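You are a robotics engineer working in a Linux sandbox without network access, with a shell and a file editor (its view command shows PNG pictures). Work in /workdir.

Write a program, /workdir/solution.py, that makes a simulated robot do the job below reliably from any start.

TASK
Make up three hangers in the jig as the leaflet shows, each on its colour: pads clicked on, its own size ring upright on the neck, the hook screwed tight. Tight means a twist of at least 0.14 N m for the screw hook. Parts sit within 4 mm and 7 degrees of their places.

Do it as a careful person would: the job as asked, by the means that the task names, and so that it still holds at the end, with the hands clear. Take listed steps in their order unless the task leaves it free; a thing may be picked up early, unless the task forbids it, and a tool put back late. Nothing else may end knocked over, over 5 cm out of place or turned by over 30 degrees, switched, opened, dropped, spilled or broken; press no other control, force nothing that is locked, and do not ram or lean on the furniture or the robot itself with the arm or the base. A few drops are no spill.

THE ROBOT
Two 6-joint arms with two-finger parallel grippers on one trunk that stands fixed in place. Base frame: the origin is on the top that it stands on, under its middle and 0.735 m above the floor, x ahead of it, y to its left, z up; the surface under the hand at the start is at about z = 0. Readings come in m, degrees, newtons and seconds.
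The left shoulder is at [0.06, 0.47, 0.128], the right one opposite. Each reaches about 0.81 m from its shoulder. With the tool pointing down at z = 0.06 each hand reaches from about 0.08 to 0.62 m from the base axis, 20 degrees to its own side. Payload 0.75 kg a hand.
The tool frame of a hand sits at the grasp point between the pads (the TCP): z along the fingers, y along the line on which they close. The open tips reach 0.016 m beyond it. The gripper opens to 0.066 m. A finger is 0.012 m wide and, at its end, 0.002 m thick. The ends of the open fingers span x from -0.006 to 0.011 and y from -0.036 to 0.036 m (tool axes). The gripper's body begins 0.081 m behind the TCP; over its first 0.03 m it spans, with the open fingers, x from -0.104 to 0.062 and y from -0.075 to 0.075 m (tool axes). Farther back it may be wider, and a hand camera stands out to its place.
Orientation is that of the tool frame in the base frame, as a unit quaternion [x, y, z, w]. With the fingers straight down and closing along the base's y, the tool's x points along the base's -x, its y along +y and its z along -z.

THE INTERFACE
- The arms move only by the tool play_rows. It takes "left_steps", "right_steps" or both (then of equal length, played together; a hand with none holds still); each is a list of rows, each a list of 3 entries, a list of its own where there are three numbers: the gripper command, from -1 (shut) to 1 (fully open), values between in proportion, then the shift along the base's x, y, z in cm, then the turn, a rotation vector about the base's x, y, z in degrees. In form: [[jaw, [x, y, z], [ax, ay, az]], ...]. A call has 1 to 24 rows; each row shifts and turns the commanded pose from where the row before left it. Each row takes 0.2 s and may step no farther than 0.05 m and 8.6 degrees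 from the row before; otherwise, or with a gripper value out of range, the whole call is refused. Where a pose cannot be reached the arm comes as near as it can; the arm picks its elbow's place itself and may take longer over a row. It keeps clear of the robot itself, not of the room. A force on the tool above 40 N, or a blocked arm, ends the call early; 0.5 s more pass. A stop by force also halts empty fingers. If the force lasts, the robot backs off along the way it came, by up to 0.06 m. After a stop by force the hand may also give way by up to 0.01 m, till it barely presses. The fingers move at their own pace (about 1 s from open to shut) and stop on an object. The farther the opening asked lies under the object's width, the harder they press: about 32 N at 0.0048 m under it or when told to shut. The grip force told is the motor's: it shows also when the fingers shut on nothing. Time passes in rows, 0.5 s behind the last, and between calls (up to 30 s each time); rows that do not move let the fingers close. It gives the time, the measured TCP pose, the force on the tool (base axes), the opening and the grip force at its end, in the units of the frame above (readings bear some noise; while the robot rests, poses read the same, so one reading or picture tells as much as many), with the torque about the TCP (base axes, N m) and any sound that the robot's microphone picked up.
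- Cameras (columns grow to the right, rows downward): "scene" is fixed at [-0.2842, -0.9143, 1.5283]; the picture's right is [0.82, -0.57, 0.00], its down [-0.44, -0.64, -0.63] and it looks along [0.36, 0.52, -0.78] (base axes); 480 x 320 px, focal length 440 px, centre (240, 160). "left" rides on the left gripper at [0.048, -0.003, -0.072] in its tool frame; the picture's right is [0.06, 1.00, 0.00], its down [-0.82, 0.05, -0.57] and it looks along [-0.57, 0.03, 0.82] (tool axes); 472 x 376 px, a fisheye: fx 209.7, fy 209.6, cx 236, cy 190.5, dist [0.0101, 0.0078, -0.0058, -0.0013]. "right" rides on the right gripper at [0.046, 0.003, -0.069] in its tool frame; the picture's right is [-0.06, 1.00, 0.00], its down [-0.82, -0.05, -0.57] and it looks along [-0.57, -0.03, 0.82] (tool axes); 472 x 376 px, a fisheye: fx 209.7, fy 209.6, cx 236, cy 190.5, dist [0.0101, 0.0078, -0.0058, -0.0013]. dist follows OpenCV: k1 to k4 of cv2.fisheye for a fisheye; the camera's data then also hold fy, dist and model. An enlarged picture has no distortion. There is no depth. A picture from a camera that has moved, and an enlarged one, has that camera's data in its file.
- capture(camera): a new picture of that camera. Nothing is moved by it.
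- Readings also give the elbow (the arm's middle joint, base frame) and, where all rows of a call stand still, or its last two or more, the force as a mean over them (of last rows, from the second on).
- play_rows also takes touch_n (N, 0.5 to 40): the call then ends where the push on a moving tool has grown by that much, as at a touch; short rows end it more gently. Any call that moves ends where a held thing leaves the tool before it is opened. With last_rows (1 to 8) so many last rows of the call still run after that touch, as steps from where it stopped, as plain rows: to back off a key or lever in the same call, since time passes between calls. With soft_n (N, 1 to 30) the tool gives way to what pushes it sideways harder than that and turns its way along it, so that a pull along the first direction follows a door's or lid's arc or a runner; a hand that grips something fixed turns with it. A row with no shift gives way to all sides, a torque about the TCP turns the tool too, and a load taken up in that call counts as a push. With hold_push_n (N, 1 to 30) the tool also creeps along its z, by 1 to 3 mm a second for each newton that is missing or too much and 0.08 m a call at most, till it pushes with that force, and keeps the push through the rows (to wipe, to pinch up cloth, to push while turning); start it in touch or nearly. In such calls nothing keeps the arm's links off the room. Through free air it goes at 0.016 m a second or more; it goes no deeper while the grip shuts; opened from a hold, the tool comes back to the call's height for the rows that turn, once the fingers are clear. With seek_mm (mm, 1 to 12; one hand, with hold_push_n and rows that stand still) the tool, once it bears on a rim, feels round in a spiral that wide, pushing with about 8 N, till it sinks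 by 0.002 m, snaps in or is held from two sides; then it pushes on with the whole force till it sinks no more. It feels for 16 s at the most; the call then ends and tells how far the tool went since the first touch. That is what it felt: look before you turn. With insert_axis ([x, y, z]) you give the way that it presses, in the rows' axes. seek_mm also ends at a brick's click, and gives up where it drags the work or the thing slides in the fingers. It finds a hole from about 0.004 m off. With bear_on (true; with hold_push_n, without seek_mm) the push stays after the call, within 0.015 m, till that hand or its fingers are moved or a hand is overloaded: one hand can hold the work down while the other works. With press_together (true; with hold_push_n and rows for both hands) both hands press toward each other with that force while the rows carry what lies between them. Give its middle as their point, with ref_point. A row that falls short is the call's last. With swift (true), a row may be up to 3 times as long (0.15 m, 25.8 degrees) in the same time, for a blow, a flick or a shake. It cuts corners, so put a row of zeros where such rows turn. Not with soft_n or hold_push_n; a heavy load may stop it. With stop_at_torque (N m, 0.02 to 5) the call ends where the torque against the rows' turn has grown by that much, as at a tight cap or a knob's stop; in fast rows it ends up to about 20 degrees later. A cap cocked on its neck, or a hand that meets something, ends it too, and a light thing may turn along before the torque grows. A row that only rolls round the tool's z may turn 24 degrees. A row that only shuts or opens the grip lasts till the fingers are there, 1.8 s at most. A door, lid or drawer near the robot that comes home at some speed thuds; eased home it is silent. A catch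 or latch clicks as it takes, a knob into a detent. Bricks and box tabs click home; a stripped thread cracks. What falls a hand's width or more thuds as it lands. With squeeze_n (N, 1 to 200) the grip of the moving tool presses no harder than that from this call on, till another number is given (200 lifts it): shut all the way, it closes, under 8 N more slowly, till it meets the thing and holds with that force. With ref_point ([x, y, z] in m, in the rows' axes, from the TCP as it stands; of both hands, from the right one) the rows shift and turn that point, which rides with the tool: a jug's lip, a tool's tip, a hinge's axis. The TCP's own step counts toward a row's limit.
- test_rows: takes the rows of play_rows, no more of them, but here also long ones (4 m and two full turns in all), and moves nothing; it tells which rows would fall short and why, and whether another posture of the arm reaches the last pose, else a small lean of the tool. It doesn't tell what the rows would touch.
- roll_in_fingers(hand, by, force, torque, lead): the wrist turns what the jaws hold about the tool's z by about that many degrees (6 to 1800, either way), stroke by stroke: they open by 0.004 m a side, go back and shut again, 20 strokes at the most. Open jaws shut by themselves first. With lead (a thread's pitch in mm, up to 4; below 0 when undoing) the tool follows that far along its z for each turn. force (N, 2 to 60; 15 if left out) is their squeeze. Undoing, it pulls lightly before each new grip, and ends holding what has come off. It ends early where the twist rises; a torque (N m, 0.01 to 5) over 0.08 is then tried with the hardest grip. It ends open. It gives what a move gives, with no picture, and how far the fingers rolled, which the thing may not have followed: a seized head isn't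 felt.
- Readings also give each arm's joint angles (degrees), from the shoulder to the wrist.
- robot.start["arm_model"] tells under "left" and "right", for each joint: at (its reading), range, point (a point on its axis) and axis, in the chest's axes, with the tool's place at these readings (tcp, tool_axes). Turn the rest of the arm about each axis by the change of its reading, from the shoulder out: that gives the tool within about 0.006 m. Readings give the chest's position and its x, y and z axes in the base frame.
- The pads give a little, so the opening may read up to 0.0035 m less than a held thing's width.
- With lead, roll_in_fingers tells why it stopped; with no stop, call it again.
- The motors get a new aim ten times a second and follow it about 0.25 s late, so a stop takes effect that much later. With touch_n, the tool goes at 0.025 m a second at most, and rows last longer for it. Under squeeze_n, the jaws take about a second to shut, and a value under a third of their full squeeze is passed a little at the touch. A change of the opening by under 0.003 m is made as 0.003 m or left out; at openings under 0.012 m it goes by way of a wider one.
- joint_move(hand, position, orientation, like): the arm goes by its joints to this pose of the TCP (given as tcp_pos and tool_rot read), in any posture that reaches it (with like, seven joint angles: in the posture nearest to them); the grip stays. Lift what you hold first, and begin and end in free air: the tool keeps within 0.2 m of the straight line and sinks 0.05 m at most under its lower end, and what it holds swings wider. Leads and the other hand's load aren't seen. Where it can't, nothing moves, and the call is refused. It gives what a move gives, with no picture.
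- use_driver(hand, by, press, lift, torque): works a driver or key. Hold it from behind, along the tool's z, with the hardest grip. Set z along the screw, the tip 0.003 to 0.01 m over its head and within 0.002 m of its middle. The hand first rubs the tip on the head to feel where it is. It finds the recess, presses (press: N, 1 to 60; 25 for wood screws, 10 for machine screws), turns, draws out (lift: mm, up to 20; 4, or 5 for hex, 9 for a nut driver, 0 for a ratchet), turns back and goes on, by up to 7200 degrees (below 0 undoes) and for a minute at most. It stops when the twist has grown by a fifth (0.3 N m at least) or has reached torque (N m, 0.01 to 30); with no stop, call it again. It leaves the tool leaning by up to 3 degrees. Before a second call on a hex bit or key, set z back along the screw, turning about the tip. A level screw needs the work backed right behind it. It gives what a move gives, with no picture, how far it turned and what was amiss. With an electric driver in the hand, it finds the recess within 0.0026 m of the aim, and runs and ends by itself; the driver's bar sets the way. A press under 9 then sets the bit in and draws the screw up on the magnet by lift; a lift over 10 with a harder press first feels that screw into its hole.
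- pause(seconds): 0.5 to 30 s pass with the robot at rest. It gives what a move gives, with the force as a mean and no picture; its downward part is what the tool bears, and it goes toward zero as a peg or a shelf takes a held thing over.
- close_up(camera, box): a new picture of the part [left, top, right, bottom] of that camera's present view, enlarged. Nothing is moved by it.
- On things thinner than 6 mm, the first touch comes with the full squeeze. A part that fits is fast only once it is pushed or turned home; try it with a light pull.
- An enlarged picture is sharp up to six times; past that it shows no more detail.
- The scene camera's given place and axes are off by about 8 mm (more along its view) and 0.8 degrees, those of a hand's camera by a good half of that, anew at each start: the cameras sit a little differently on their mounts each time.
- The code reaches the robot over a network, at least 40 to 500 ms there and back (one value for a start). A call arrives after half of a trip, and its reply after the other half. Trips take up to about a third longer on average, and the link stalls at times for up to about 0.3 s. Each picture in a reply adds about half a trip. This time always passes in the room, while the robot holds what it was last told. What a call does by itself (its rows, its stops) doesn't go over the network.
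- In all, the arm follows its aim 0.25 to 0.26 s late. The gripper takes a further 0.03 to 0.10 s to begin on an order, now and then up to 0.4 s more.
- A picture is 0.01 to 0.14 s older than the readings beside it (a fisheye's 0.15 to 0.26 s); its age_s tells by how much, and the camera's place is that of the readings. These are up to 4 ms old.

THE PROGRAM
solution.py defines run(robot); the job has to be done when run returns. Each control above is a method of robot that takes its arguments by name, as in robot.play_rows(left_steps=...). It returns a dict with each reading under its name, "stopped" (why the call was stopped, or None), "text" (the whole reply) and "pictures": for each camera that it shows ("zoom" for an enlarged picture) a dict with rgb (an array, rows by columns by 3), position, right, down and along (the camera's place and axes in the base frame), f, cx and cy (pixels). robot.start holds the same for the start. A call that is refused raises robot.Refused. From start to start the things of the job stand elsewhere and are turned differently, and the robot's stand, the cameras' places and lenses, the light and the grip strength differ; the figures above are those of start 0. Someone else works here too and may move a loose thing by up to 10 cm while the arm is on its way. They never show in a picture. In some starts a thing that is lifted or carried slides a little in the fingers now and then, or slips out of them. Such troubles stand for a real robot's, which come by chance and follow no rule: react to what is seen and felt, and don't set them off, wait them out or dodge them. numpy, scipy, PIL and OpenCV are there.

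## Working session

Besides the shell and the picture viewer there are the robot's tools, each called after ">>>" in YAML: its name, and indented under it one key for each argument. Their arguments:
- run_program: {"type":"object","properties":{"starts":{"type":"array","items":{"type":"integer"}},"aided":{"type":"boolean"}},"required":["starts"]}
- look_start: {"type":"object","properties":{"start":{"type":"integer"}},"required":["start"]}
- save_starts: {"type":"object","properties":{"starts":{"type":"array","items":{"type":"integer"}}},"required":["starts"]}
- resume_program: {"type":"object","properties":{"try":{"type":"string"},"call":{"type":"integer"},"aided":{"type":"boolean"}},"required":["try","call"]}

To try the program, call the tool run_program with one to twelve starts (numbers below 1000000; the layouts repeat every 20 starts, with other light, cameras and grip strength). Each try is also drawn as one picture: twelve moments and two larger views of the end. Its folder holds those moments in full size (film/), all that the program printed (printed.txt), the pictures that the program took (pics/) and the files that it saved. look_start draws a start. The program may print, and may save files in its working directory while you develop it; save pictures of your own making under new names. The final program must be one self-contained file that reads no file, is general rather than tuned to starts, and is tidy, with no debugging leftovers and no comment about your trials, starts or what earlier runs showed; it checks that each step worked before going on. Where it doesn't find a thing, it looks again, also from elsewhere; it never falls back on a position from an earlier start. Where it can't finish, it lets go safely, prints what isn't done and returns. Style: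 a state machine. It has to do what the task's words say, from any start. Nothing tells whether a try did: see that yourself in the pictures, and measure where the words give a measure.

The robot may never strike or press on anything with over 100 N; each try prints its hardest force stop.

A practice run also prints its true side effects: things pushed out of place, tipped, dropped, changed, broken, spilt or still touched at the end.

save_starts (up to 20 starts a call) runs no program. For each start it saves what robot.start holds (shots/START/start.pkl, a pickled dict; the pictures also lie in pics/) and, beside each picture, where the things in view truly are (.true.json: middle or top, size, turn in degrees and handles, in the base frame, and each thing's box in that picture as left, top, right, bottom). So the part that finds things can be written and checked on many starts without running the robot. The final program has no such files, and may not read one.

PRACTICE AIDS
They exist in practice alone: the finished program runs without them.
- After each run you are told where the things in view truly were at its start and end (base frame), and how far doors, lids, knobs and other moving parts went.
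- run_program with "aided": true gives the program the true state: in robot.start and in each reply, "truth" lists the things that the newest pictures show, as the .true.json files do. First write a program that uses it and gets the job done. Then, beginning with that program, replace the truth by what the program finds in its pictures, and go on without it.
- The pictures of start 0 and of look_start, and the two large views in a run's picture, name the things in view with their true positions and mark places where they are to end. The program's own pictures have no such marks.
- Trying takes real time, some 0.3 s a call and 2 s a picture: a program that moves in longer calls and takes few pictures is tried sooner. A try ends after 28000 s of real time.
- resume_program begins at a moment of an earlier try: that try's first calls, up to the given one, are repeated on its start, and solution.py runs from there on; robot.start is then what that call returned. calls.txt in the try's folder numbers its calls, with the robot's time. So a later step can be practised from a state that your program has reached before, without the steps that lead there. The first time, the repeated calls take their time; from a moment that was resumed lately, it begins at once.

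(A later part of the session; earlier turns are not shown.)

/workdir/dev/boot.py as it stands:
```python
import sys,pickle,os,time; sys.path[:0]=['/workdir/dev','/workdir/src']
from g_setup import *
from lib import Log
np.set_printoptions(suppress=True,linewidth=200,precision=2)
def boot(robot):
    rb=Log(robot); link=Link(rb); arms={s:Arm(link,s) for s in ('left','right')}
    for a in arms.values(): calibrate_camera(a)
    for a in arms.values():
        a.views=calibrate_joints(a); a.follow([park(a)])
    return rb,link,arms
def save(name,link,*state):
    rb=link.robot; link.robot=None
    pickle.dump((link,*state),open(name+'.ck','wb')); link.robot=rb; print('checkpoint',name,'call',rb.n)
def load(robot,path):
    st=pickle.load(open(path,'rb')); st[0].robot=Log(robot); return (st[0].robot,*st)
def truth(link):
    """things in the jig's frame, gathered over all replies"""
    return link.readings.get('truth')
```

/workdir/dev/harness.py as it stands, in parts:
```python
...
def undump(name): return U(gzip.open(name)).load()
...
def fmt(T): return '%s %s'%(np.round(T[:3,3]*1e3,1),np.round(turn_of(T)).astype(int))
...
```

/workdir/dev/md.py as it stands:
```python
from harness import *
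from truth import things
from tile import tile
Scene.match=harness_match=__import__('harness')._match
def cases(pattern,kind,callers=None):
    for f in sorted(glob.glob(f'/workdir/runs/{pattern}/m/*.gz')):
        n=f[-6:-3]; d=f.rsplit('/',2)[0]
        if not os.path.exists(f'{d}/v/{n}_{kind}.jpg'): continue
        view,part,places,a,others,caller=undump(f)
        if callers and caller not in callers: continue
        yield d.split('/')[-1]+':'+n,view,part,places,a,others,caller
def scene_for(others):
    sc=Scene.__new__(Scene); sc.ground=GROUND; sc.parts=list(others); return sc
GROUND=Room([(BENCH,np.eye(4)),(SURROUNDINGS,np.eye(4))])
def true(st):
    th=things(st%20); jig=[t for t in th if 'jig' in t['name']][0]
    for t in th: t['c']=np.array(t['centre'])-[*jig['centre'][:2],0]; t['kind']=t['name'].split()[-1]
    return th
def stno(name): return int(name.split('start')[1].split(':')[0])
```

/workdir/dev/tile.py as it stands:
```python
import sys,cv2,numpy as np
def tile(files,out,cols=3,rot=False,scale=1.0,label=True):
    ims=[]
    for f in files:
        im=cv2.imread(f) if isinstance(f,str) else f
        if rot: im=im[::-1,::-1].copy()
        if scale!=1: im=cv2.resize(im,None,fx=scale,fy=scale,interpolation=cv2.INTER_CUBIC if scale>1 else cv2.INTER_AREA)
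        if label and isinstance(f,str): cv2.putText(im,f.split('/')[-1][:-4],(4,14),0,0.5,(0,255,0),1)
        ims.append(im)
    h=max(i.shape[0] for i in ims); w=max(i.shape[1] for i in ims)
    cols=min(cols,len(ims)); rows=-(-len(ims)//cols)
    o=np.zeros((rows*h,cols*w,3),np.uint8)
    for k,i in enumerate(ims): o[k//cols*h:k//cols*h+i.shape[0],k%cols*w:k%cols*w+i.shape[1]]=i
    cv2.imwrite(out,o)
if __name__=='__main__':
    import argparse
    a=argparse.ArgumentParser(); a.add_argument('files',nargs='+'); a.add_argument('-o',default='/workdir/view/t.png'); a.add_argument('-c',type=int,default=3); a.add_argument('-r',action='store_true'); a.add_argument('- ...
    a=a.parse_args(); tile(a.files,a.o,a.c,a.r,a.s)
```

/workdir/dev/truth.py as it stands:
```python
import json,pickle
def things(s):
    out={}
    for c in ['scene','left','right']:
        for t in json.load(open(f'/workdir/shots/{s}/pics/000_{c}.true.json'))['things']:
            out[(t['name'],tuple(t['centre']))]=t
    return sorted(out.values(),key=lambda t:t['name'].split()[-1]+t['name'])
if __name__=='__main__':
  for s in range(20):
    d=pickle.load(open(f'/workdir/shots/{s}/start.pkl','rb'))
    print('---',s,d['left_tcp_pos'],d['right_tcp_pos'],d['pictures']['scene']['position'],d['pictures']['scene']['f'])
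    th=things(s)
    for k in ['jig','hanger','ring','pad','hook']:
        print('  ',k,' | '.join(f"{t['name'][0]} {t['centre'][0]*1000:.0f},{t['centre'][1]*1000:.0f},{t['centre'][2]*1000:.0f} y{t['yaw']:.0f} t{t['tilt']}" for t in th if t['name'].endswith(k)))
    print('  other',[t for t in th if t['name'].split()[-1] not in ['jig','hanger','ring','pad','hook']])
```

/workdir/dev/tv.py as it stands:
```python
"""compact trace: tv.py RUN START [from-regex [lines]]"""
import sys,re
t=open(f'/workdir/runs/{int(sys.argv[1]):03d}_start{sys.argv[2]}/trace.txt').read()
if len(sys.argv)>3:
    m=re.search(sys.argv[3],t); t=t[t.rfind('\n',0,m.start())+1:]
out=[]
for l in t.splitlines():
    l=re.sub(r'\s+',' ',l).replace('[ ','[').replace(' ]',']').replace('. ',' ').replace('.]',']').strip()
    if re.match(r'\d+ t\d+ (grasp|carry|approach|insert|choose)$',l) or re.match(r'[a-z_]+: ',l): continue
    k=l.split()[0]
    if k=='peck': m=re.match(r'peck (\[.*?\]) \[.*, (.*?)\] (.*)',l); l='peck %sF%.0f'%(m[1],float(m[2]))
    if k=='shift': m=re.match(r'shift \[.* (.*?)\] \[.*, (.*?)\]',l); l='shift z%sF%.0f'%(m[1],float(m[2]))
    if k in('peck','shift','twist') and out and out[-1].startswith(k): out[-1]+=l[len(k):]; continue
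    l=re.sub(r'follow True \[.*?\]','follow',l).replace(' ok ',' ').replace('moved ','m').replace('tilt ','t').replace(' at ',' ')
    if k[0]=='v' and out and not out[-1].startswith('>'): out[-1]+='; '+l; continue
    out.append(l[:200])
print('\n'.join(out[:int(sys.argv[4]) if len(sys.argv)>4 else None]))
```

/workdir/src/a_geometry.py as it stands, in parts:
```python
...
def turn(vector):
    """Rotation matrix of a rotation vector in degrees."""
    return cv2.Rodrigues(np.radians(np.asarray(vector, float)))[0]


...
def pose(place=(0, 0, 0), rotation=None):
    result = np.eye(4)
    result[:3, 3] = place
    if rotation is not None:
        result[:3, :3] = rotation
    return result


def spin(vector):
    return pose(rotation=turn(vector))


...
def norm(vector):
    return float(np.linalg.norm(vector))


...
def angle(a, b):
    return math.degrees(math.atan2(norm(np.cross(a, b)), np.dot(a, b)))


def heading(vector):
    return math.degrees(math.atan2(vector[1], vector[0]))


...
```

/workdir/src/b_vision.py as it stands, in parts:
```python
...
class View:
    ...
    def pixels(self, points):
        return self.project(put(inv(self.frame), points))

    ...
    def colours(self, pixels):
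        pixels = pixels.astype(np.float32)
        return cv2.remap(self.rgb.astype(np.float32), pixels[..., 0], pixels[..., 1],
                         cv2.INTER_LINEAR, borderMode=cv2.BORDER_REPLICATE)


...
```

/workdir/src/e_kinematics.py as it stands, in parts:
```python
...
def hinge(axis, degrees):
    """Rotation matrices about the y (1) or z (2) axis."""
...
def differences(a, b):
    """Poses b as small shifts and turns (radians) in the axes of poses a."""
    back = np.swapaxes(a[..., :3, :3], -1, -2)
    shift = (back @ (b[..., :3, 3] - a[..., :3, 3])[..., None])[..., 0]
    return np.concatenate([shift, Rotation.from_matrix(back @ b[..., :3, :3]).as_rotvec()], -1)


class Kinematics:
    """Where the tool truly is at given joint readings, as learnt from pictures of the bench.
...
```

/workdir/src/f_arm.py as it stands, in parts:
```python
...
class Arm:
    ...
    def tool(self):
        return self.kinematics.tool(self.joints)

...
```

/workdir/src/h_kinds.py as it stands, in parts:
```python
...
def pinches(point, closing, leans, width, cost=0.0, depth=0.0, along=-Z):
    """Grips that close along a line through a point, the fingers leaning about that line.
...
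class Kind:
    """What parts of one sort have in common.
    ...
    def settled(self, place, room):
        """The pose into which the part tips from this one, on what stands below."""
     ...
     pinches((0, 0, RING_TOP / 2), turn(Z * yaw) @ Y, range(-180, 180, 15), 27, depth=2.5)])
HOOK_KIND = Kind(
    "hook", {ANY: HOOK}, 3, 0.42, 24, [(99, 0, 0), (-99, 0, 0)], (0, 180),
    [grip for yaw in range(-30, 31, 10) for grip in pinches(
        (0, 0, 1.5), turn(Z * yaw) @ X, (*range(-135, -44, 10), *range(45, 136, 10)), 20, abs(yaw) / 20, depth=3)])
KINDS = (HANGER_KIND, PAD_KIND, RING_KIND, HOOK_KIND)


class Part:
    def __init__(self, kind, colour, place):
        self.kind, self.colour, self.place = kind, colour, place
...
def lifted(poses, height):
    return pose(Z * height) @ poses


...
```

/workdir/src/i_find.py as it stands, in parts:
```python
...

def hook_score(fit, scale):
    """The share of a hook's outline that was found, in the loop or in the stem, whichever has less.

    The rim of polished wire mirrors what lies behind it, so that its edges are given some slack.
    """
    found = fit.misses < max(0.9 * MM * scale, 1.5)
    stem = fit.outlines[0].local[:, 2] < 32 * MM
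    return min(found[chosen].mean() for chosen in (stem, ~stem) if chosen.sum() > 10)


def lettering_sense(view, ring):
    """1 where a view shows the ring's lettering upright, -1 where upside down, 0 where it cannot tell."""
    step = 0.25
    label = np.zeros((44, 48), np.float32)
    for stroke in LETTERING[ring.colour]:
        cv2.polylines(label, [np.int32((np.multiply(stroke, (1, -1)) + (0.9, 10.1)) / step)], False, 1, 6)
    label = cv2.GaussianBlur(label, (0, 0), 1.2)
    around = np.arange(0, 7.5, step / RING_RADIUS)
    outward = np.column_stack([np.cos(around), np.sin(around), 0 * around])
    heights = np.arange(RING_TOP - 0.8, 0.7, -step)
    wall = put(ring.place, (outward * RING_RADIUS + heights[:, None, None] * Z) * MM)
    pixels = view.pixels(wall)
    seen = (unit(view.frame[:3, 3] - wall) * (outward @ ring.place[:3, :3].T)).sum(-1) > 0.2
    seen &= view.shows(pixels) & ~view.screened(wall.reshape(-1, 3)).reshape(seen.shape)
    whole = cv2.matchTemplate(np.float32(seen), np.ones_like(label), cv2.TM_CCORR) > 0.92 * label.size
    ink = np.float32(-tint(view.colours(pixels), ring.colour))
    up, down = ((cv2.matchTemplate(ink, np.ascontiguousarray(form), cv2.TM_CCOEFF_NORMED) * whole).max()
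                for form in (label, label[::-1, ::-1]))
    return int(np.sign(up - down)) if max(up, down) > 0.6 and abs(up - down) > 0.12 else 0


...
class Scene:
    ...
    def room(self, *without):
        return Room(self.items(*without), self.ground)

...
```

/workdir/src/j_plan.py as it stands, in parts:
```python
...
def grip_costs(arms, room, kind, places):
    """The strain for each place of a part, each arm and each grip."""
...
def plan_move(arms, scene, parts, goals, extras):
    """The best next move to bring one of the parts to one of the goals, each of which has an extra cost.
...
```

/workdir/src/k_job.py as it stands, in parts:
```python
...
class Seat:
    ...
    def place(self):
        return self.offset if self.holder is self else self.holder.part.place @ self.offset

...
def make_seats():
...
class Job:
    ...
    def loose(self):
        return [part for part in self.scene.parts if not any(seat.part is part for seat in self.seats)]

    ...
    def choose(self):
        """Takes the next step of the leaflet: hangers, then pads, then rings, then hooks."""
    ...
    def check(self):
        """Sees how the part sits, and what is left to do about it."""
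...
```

```bash
cd /workdir; python3 - <<'E'
p='src/h_kinds.py'; s=open(p).read()
a=s.index('HOOK_KIND = Kind('); b=s.index('KINDS = (HANGER')
s=s[:a]+'''HOOK_KIND = Kind(
    "hook", {ANY: HOOK}, 3, 0.39, 24, [(99, 0, 0), (-99, 0, 0)], (0, 180),
    [*(grip for yaw in range(-30, 31, 10) for grip in pinches(
        (0, 0, 1.5), turn(Z * yaw) @ X, (*range(-135, -44, 10), *range(45, 136, 10)), 20, abs(yaw) / 20, depth=3)),
     *pinches((0, 0, 15), X, (*range(-115, -44, 10), *range(45, 116, 10)), 2 * WIRE, 4, depth=3),
     *(grip for radial in turn(Y * -np.arange(-10, 191, 20)[:, None]) @ X for grip in pinches(
         LOOP_RADIUS * radial + LOOP_AT * Z, radial, (*range(-130, -49, 10), *range(50, 131, 10)), 2 * WIRE, 5,
         depth=1.2, along=-np.cross(radial, Y)))])
'''.replace("turn(Y * -np.arange(-10, 191, 20)[:, None]) @ X","hinge(1, -np.arange(-10, 191, 20)) @ X")+s[b:]
open(p,'w').write(s)
p='src/i_find.py'; s=open(p).read()
a=s.index('def hook_score'); b=s.index('def lettering_sense')
s=s[:a]+'''def hook_score(fit, scale):
    """How well the worst stretches of a hook show: by their rims, and as grey bands that stand out.

    The rim of polished wire mirrors what lies behind it, so that its edges alone tell too little.
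    """
    outline = fit.outlines[0]
    height = outline.local[:, 2] / MM
    radius = np.where(height < 0, 3, WIRE)[:, None]
    steps = (np.linspace(-1, 1, 23) * (radius + 2.3) - radius) * MM * scale
    line = outline.pixels[:, None] + steps[..., None] * outline.across[:, None]
    rgb = np.mean([outline.view.colours(line + t * MM * scale * outline.along[:, None]) for t in (-0.3, 0, 0.3)], 0)
    shade = np.log(rgb.sum(2) + 30)
    sides, inner = np.stack([shade[:, :4], shade[:, -4:]], 1), shade[:, 7:-7]
    contrast = np.maximum(inner.max(1) - sides.mean(2).max(1), sides.mean(2).min(1) - inner.min(1))
    gleam = rgb[np.arange(len(rgb)), 7 + inner.argmax(1)]
    band = (contrast > 0.06 + np.ptp(sides, axis=2).min(1)) & (np.ptp(gleam, axis=1) < 0.15 * (gleam.sum(1) + 30))

    def shares(found, stretches):
        chosen = [(height > low) & (height < high) for low, high in stretches]
        return sorted(found[rows].mean() for rows in chosen if rows.sum() > 6) or [0.0]

    return (0.65 * shares(fit.misses < max(0.9 * MM * scale, 1.5), ((-13, 32), (32, 80)))[0]
            + 0.35 * np.mean(shares(band, ((-11, -1), (6, 21), (23, 35), (35, 80)))[:2]))


'''+s[b:]
open(p,'w').write(s)
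E
cd dev; cat > t36.py <<'E'
from harness import *
for st in (0,13):
    job=undump(sorted(glob.glob(f'/workdir/runs/032_start{st}/ck/*choose.gz'))[-1])
    for hook in [p for p in job.loose() if p.kind is HOOK_KIND]:
        t=time.time(); c=grip_costs(job.arms,job.scene.room(hook),HOOK_KIND,hook.place[None])[0]
        seat=[s for s in job.seats if s.kind is HOOK_KIND and not s.done][0]
        print(st,np.round(hook.centre*1e3),'flange',np.round(hook.place[:3,3]*1e3),[(k,np.round(c[:,HOOK_KIND.costs.round()==k].min(1),1)) for k in (0,1,2,4,5)])
        yaws=range(0,180,15); goals=np.array([lifted(seat.place,.006)@spin(Z*y) for y in yaws])
        m=plan_move(job.arms,job.scene,[hook],goals,[4*bool(y) for y in yaws])
        print('   ',m and (m.cost,m.final,m.arm.side,m.width,fmt(m.goal),angle((hook.place@m.grip)[:3,2],-Z)),time.time()-t)
E
python3 t36.py
```

```text
0 [140. -97.  17.] flange [ 124. -115.   20.] [(0, array([inf, inf])), (1, array([inf, inf])), (2, array([inf, inf])), (4, array([ inf, 18.7])), (5, array([inf, inf]))]
    (np.float64(32.56530230157131), False, 'right', np.float64(0.004200000000000001), '[-222.  -113.7   13.2] [  0 137 117]', 21.922019802533217) 1.782193899154663
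13 [-132. -432.    9.] flange [-156. -436.    8.] [(0, array([inf, inf])), (1, array([inf, inf])), (2, array([inf, inf])), (4, array([inf, 3.6])), (5, array([inf, 0.5]))]
    (np.float64(12.738740921999188), True, 'right', np.float64(0.004200000000000001), '[-78.8  -0.  125.2] [ 0  0 30]', 38.305287315288034) 0.23220086097717285
```

```bash
cd /workdir; ls runs | tr '\n' ' ' | sed 's/_start/:/g'; du -sh runs; df -h . | tail -1; cat dev/sv.py; python3 dev/truth.py | grep -E "hook|jig" | cut -c1-110 | paste - - | sed 's/  */ /g'
```

```text
002:1 003:0 004:0 005:8 006:8 007:17 007:3 007:8 008:0 008:1 008:15 008:19 008:7 008:9 009:0 009:7 010:0 010:15 010:3 010:7 011:15 012:15 013:15 014:15 015:15 016:15 017:15 018:15 019:15 020:15 021:15 022:0 022:15 022:7 022:9 023:15 024:15 025:15 026:15 027:15 028:15 029:15 030:0 030:1 030:2 030:3 030:4 030:5 030:6 030:7 030:8 030:9 031:0 031:13 031:15 031:9 032:0 032:13 032:9 3.9G	runs
/dev/vda        252G  5.8G   76G   8% /
from boot import *
from i_find import *
from truth import things
from lib import readlog
from vis import draw
from tile import tile
SPOTS=np.array([(0,300),(0,60),(-80,-120),(80,-120),(80,-340),(-80,-340)])*MM
def survey_views(run,st):
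    link,arms,_=pickle.load(open(f'/workdir/runs/{run:03d}_start{st}/surveyed.ck','rb'))
    out=[]
    for name,kw,r,tag,_ in readlog((run,st)):
        if 'time' in r: link.readings=r
        if tag=='survey' and name in('capture','close_up'):
            A=arms[kw['camera']]; v=View(list(r['pictures'].values())[0]); v.joints=A.joints; v.fingers=fingers_at(A.width); A.pose_view(v); v.side=A.side; out.append(v)
    return out,arms
def true(st):
    th=things(st%20); jig=[t for t in th if 'jig' in t['name']][0]
    for t in th: t['c']=np.array(t['centre'])-[*jig['centre'][:2],0]; t['kind']=t['name'].split()[-1]
    return th
 jig h 370,90,27 y-90 t0	 hook s 514,-2,17 y138 t97 | s 540,-325,7 y-13 t96 | s 469,-295,18 y-110 t96
 jig h 370,40,27 y-90 t0	 hook s 211,-117,13 y31 t90 | s 394,-221,18 y9 t96 | s 484,-366,13 y-141 t90
 jig h 370,90,27 y-90 t0	 hook s 496,-225,18 y-93 t96 | s 421,-267,18 y-179 t96 | s 478,-331,12 y-155 t86
 jig h 370,-10,27 y-90 t0	 hook s 233,-113,18 y-25 t96 | s 456,-330,18 y-65 t96 | s 516,-356,18 y20 t96
 jig h 370,90,27 y-90 t0	 hook s 201,-45,12 y163 t87 | s 506,-334,14 y-57 t103 | s 427,-247,18 y169 t96
 jig h 370,40,27 y-90 t0	 hook s 533,-111,12 y-34 t86 | s 520,-309,17 y31 t97 | s 508,-369,14 y34 t104
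 jig h 370,40,27 y-90 t0	 hook s 190,-163,13 y-114 t105 | s 477,-374,13 y148 t90 | s 430,-159,18 y110 t96
 jig h 370,-10,27 y-90 t0	 hook s 549,-367,12 y-68 t86 | s 314,-205,18 y131 t96 | s 454,-191,18 y-88 t96
 jig h 370,90,27 y-90 t0	 hook s 521,55,13 y-115 t90 | s 373,-255,18 y-117 t96 | s 506,-288,18 y-45 t96
 jig h 370,90,27 y-90 t0	 hook s 554,-336,11 y-147 t87 | s 523,-36,18 y86 t96 | s 469,-333,14 y65 t102
 jig h 370,90,27 y-90 t0	 hook s 193,-220,13 y-118 t105 | s 352,-335,13 y6 t105 | s 296,-128,18 y-51 t96
 jig h 370,90,27 y-90 t0	 hook s 271,-282,18 y160 t96 | s 377,-130,18 y-120 t96 | s 295,-215,18 y-153 t96
 jig h 370,90,27 y-90 t0	 hook s 205,-153,16 y-167 t98 | s 345,-296,18 y-53 t96 | s 547,-267,12 y-67 t86
 jig h 370,90,27 y-90 t0	 hook s 443,-145,18 y-169 t96 | s 244,-340,11 y102 t88 | s 541,-269,12 y-32 t87
 jig h 370,-10,27 y-90 t0	 hook s 292,-295,18 y-149 t96 | s 470,-444,13 y17 t105 | s 507,-329,17 y49 t96
 jig h 370,-10,27 y-90 t0	 hook s 254,-324,18 y-75 t96 | s 485,-293,56 y-55 t0 | s 322,-210,18 y146 t96
 jig h 370,-10,27 y-90 t0	 hook s 517,-160,16 y110 t99 | s 522,-279,16 y149 t98 | s 322,-205,18 y53 t96
 jig h 370,90,27 y-90 t0	 hook s 187,38,12 y149 t86 | s 406,-146,18 y-101 t96 | s 197,-271,11 y171 t88
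 jig h 370,-10,27 y-90 t0	 hook s 545,-298,12 y-45 t87 | s 508,-438,10 y122 t90 | s 405,-432,13 y-35 t104
 jig h 370,90,27 y-90 t0	 hook s 292,-102,18 y92 t96 | s 194,-214,12 y63 t86 | s 471,-185,18 y36 t96
```

```bash
cd /workdir; python3 dev/tv.py 32 9 'v80 pad' 12 | cut -c1-420; cat dev/vs.sh; ls runs/032_start9/v | sed -n 80,100p | tr '\n' ' '; bash dev/vs.sh 032_start9 3 0.9 82 83 84 97 98 109
```

```text
v80 pad 0.57/98 [-117.3 -444.6 10] t1 m6.6/9; v81 pad NO 0.27/83 [-118.9 -442.1 46.2] t5 m4.2/6; v82 pad 0.66/73 [-118.6 -439 45.5] t4 m10.0/26; v83 pad 0.71/73 [-0.4 -114.5 85.3] t2 m0.3/1; v84 follow lean 0.5
peck [3 3.4 12.9]F18 [3.2 4.3 13.7]F17
! 507 stopped in row 3 (right hand): the held thing left the tool; the commanded pose is now the measured one
peck [0.6 2.4 12.3]F17
TROUBLE the pad is not in the fingers
510 t668 recover
512 t672 survey; v85 hook 0.49/312 [146 -125.4 18.9] t96 m8.7/14; v86 pad NO 0.12/95 [-183.3 350 12] t7 m3.3/3; v87 pad NO 0.12/97 [-185.5 352.8 15.2] t20 m7.6/20; v88 pad NO 0.12/97 [-183 346.2 12.8] t10 m3.3/10; v89 pad NO 0.30/84 [-186.9 369.3 59.7] t44 m8.9/9; v90 pad NO 0.34/92 [-179 353.9 17.8] t18 m4.3/6; v91 pad NO 0.34/90 [-177.3 364.7 20.6] t20 m3.9/14; v92 pad NO 0.32/96 [-167.1 345.9 28.4] t91 m23.0/118; 
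> a pad of the red hanger right cost 4.1 final from [142 -263 23] lean 3 cpu 0
v95 pad 0.73/98 [143.4 -263.1 21.3] t6 m2.1/13; v96 pad 0.72/99 [142.6 -262.2 54.7] t5 m1.1/2; v97 pad 0.68/98 [0.4 -114.5 86.8] t1 m0.4/0; v98 follow lean 0.3
peck [1.9 10.3 24.5]F22
! 606 heard: snap
peck [1.1 9.1 19]F20 [1.8 5 19]F20 [4.7 3.6 19.5]F18 [2.7 0.7 17]F21 [2.5 1.5 16.7]F22; v99 pad 0.51/102 [-1.5 -117 82.3] t3 m4.5/3; v100 follow lean 1.6 [1 -1.6 20]F23 [3 2.6 20]F26 [1.9 2 19.1]F25 [1.7 2.5 19.1]F24 [1.6 1.4 18.8]F25 [3.2 1.4 18.9]F26; v101 pad 0.61/100 [0.9 -114.9 79.5] t5 m2.4/4; v102 follow lean 0.5 [1.7 2.3 20.2]F25 [0.2 1.6 19.3]F25 [0.9 1.2 19.4]F24 [0.5 2.8 18.7]F24 [0.7 3 18.4]F24 [0.2 1.7 1
#!/bin/bash
# vs.sh RUN_START cols scale n n n...
d=$(ls -d /workdir/runs/$1); c=$2; s=$3; shift 3; f=""
for n in "$@"; do f="$f $(ls $d/v/$(printf %03d $n)_*)"; done
python3 /workdir/dev/tile.py $f -c $c -s $s
080_pad.jpg 081_pad.jpg 082_pad.jpg 083_pad.jpg 084_follow.jpg 085_hook.jpg 086_pad.jpg 087_pad.jpg 088_pad.jpg 089_pad.jpg 090_pad.jpg 091_pad.jpg 092_pad.jpg 093_pad.jpg 094_pad.jpg 095_pad.jpg 096_pad.jpg 097_pad.jpg 098_follow.jpg 099_pad.jpg 100_follow.jpg 
```

View /workdir/view/t.png

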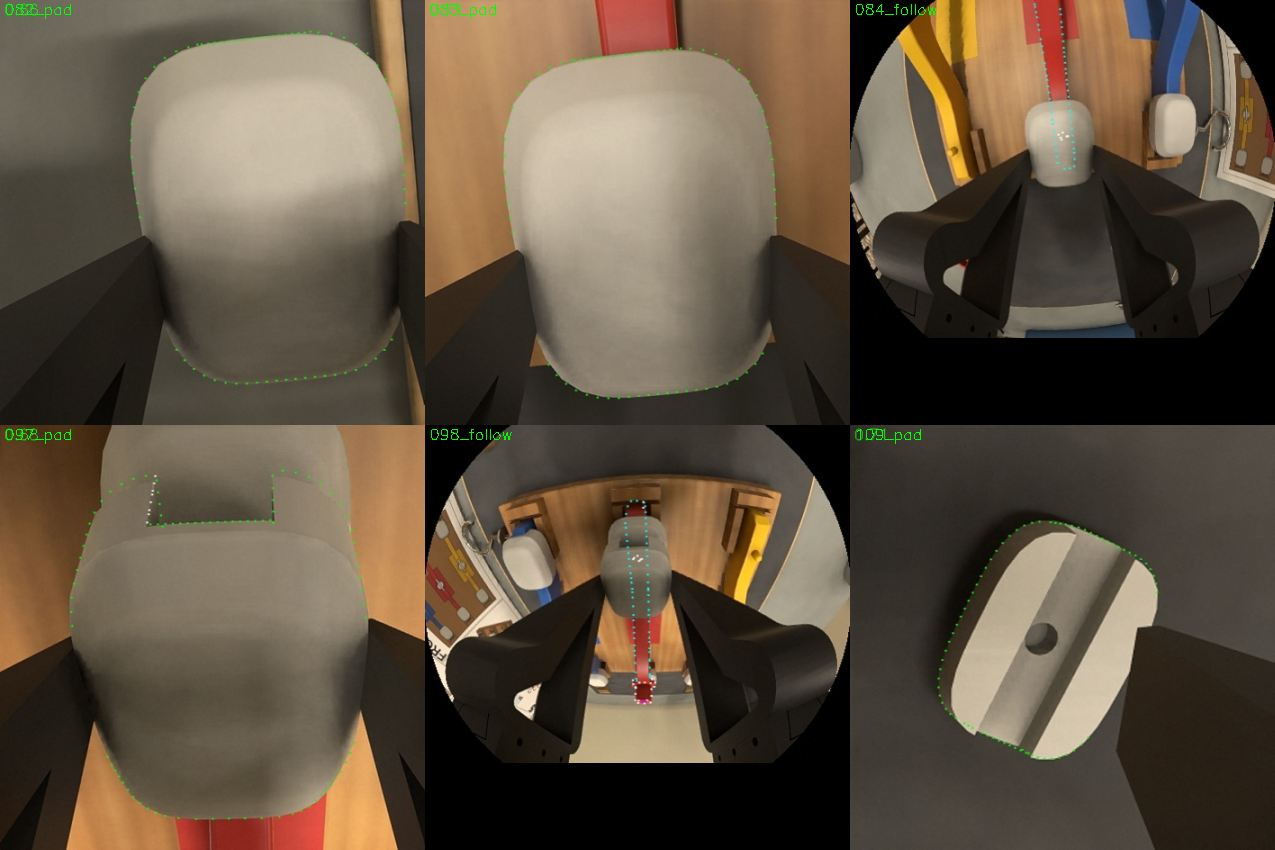

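```bash
cd /workdir/dev; cat > t37.py <<'E'
from harness import *
for st in (0,13):
    for f in sorted(glob.glob(f'/workdir/runs/032_start{st}/ck/*check.gz'))+[f'/workdir/runs/032_start{st}/ck/end.gz']:
        job=undump(f)
        if job.seat.kind is HOOK_KIND: print(st,f[-13:],[(s.name[12:15],round(heading((inv(s.place)@s.part.place)[:3,0]))) for s in job.seats if s.kind is HOOK_KIND and s.part])
    for a in job.arms:
        k=a.kinematics; j,t,w=map(np.array,zip(*k.sightings)); m=differences(k.tool(j),t)
        d=np.linalg.norm(m[:,:3],axis=1)*1e3; print(len(d),np.percentile(d,[50,80,90,95,100]),np.percentile(np.einsum('ni,nij,nj->n',m,w,m),[50,80,90,95,100]))
E
python3 t37.py; python3 tv.py 32 13 | grep -E "^(shift|! )" | cut -c1-150 | head -14
```

```text
0 0547_check.gz [('blu', 75)]
0 0636_check.gz [('blu', 68)]
0 rt0/ck/end.gz [('blu', 75)]
123 [0.8 1.2 1.5 2.  2.6] [ 3.4  5.7  7.1 12.1 39.4]
87 [0.8 1.2 1.5 1.7 2.2] [ 3.1  6.   6.9  8.4 14. ]
13 0502_check.gz [('blu', 30)]
13 0586_check.gz [('blu', -144)]
13 0639_check.gz [('red', -150), ('blu', 33)]
13 0730_check.gz [('red', -161), ('blu', 33)]
13 t13/ck/end.gz [('red', -150), ('blu', 33)]
66 [0.8 1.2 1.4 1.6 2.3] [ 3.6  5.6  6.7 11.8 27.3]
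64 [0.9 1.2 1.6 1.8 2.1] [ 3.2  7.1 10.5 12.7 29. ]
! 175 heard: snap
shift z52.2F19
shift z52.6F15
shift z70.7F5 z70.5F16
! 218 heard: snap
shift z69.6F21
! 239 heard: snap
shift z55.1F22
shift z53.2F12
shift z72.9F8 z72.9F14 z73.1F15
! 315 heard: snap
shift z72.2F22
shift z54.9F15
shift z71.9F4 z71.8F15
```

```bash
cd /workdir/dev; cat > syn.py <<'E'
"""synthetic scenes from the true layouts"""
from md import *
import copy
COL={'y':YELLOW,'r':RED,'b':BLUE}
BASE=undump(sorted(glob.glob('/workdir/runs/032_start13/ck/*choose.gz'))[0])
def synth(st,flip=0):
    job=copy.copy(BASE); job.arms=[copy.copy(a) for a in BASE.arms]; job.seats=make_seats(); job.arm=None
    jig=[t for t in things(st) if 'jig' in t['name']][0]['centre']
    for a in job.arms: a.kinematics=Kinematics(pose(SHOULDERS[a.side]-[*jig[:2],0]))
    sc=job.scene=Scene(job.arms)
    for t in true(st):
        k={k.name:k for k in KINDS}.get(t['kind'])
        if not k: continue
        R=turn(Z*t['yaw']); c=t['c'].copy()
        if k is HANGER_KIND: pl=pose((*c[:2],.011),R)
        elif k is HOOK_KIND and t['tilt']<20: pl=pose((*(np.array(min(SOCKETS,key=lambda s:norm(np.array(s)*MM-c[:2])))*MM),SOCKET_TOP*MM),R)
        else:
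            if k is HOOK_KIND: R=R@k.rests[flip][:3,:3]; c=c-R@Z*.0065
            elif t['tilt']>60: R=R@turn(X*90)
            pl=k.settled(pose(c,R)@pose(-k.middle),sc.ground)
        p=Part(k,COL[t['name'][0]] if k in(HANGER_KIND,RING_KIND) else ANY,pl); p.top_known=True; sc.parts.append(p)
    return job
E
cat > t38.py <<'E'
from syn import *
for st in (0,1,3):
    job=synth(st); sc=job.scene; sc.parts=[]
    for s in job.seats:
        if s.kind is not HOOK_KIND: s.part=Part(s.kind,s.colour,s.place); sc.parts.append(s.part)
    for s in [s for s in job.seats if s.kind is HOOK_KIND][::-1]:
        yaws=range(0,180,15); goals=np.array([lifted(s.place,.006)@spin(Z*y) for y in yaws])
        c=grip_costs(job.arms,sc.room(),HOOK_KIND,goals)+HOOK_KIND.costs
        print(st,s.name[12:15],'L',c[:,0].min(1),'R',c[:,1].min(1))
        sc.parts.append(Part(HOOK_KIND,ANY,s.place))
E
python3 t38.py
```

```text
0 blu L [1.8 1.9 2.1 2.9 2.3 1.9 1.8 1.9 2.1 2.5 2.2 1.9] R [ 4.3  3.7  2.8  3.1  3.3  2.8  3.3  4.2  5.3 11.2 19.6 10.2]
0 red L [1.8 1.8 1.9 2.4 1.8 1.8 1.9 2.  2.5 2.7 2.1 1.9] R [3.4 2.6 1.9 2.  2.1 2.  1.9 2.5 3.4 4.3 8.6 4.4]
0 yel L [1.9 1.9 1.9 2.1 1.8 1.9 1.9 2.2 3.  2.3 2.  1.9] R [2.9 2.2 1.9 2.  2.1 2.1 2.  1.9 2.2 2.9 3.7 3.7]
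1 blu L [1.9 2.4 2.9 3.4 2.7 1.9 1.9 1.9 2.1 2.3 2.  1.9] R [2.9 2.4 1.9 2.  2.  1.9 2.4 2.9 3.9 6.  7.9 4.2]
1 red L [1.8 1.9 2.4 2.8 1.9 1.8 1.9 2.  2.5 2.3 2.  1.9] R [2.4 1.9 1.9 2.1 2.2 2.  1.9 1.9 2.4 3.3 4.3 3. ]
1 yel L [1.9 1.9 2.1 2.8 1.8 1.9 2.  2.3 2.9 2.2 1.9 1.8] R [1.9 1.9 1.9 2.  2.3 2.2 2.  1.9 1.9 2.8 3.4 2.9]
3 blu L [2.4 3.3 4.3 4.5 3.4 2.4 1.9 1.9 2.1 2.1 2.  1.9] R [2.  1.9 2.  2.2 2.1 1.9 1.9 2.4 2.9 4.1 3.5 2.9]
3 red L [1.9 2.4 3.4 2.9 1.9 1.9 1.9 2.  2.3 2.1 1.9 1.8] R [1.9 1.9 2.  2.2 2.4 2.1 1.9 1.8 1.9 2.9 2.9 2.1]
3 yel L [1.9 2.2 2.9 2.8 1.8 1.9 2.  2.3 2.5 2.1 1.9 1.9] R [1.9 1.8 1.9 2.1 2.6 2.3 2.  1.9 1.8 2.8 2.5 1.9]
```

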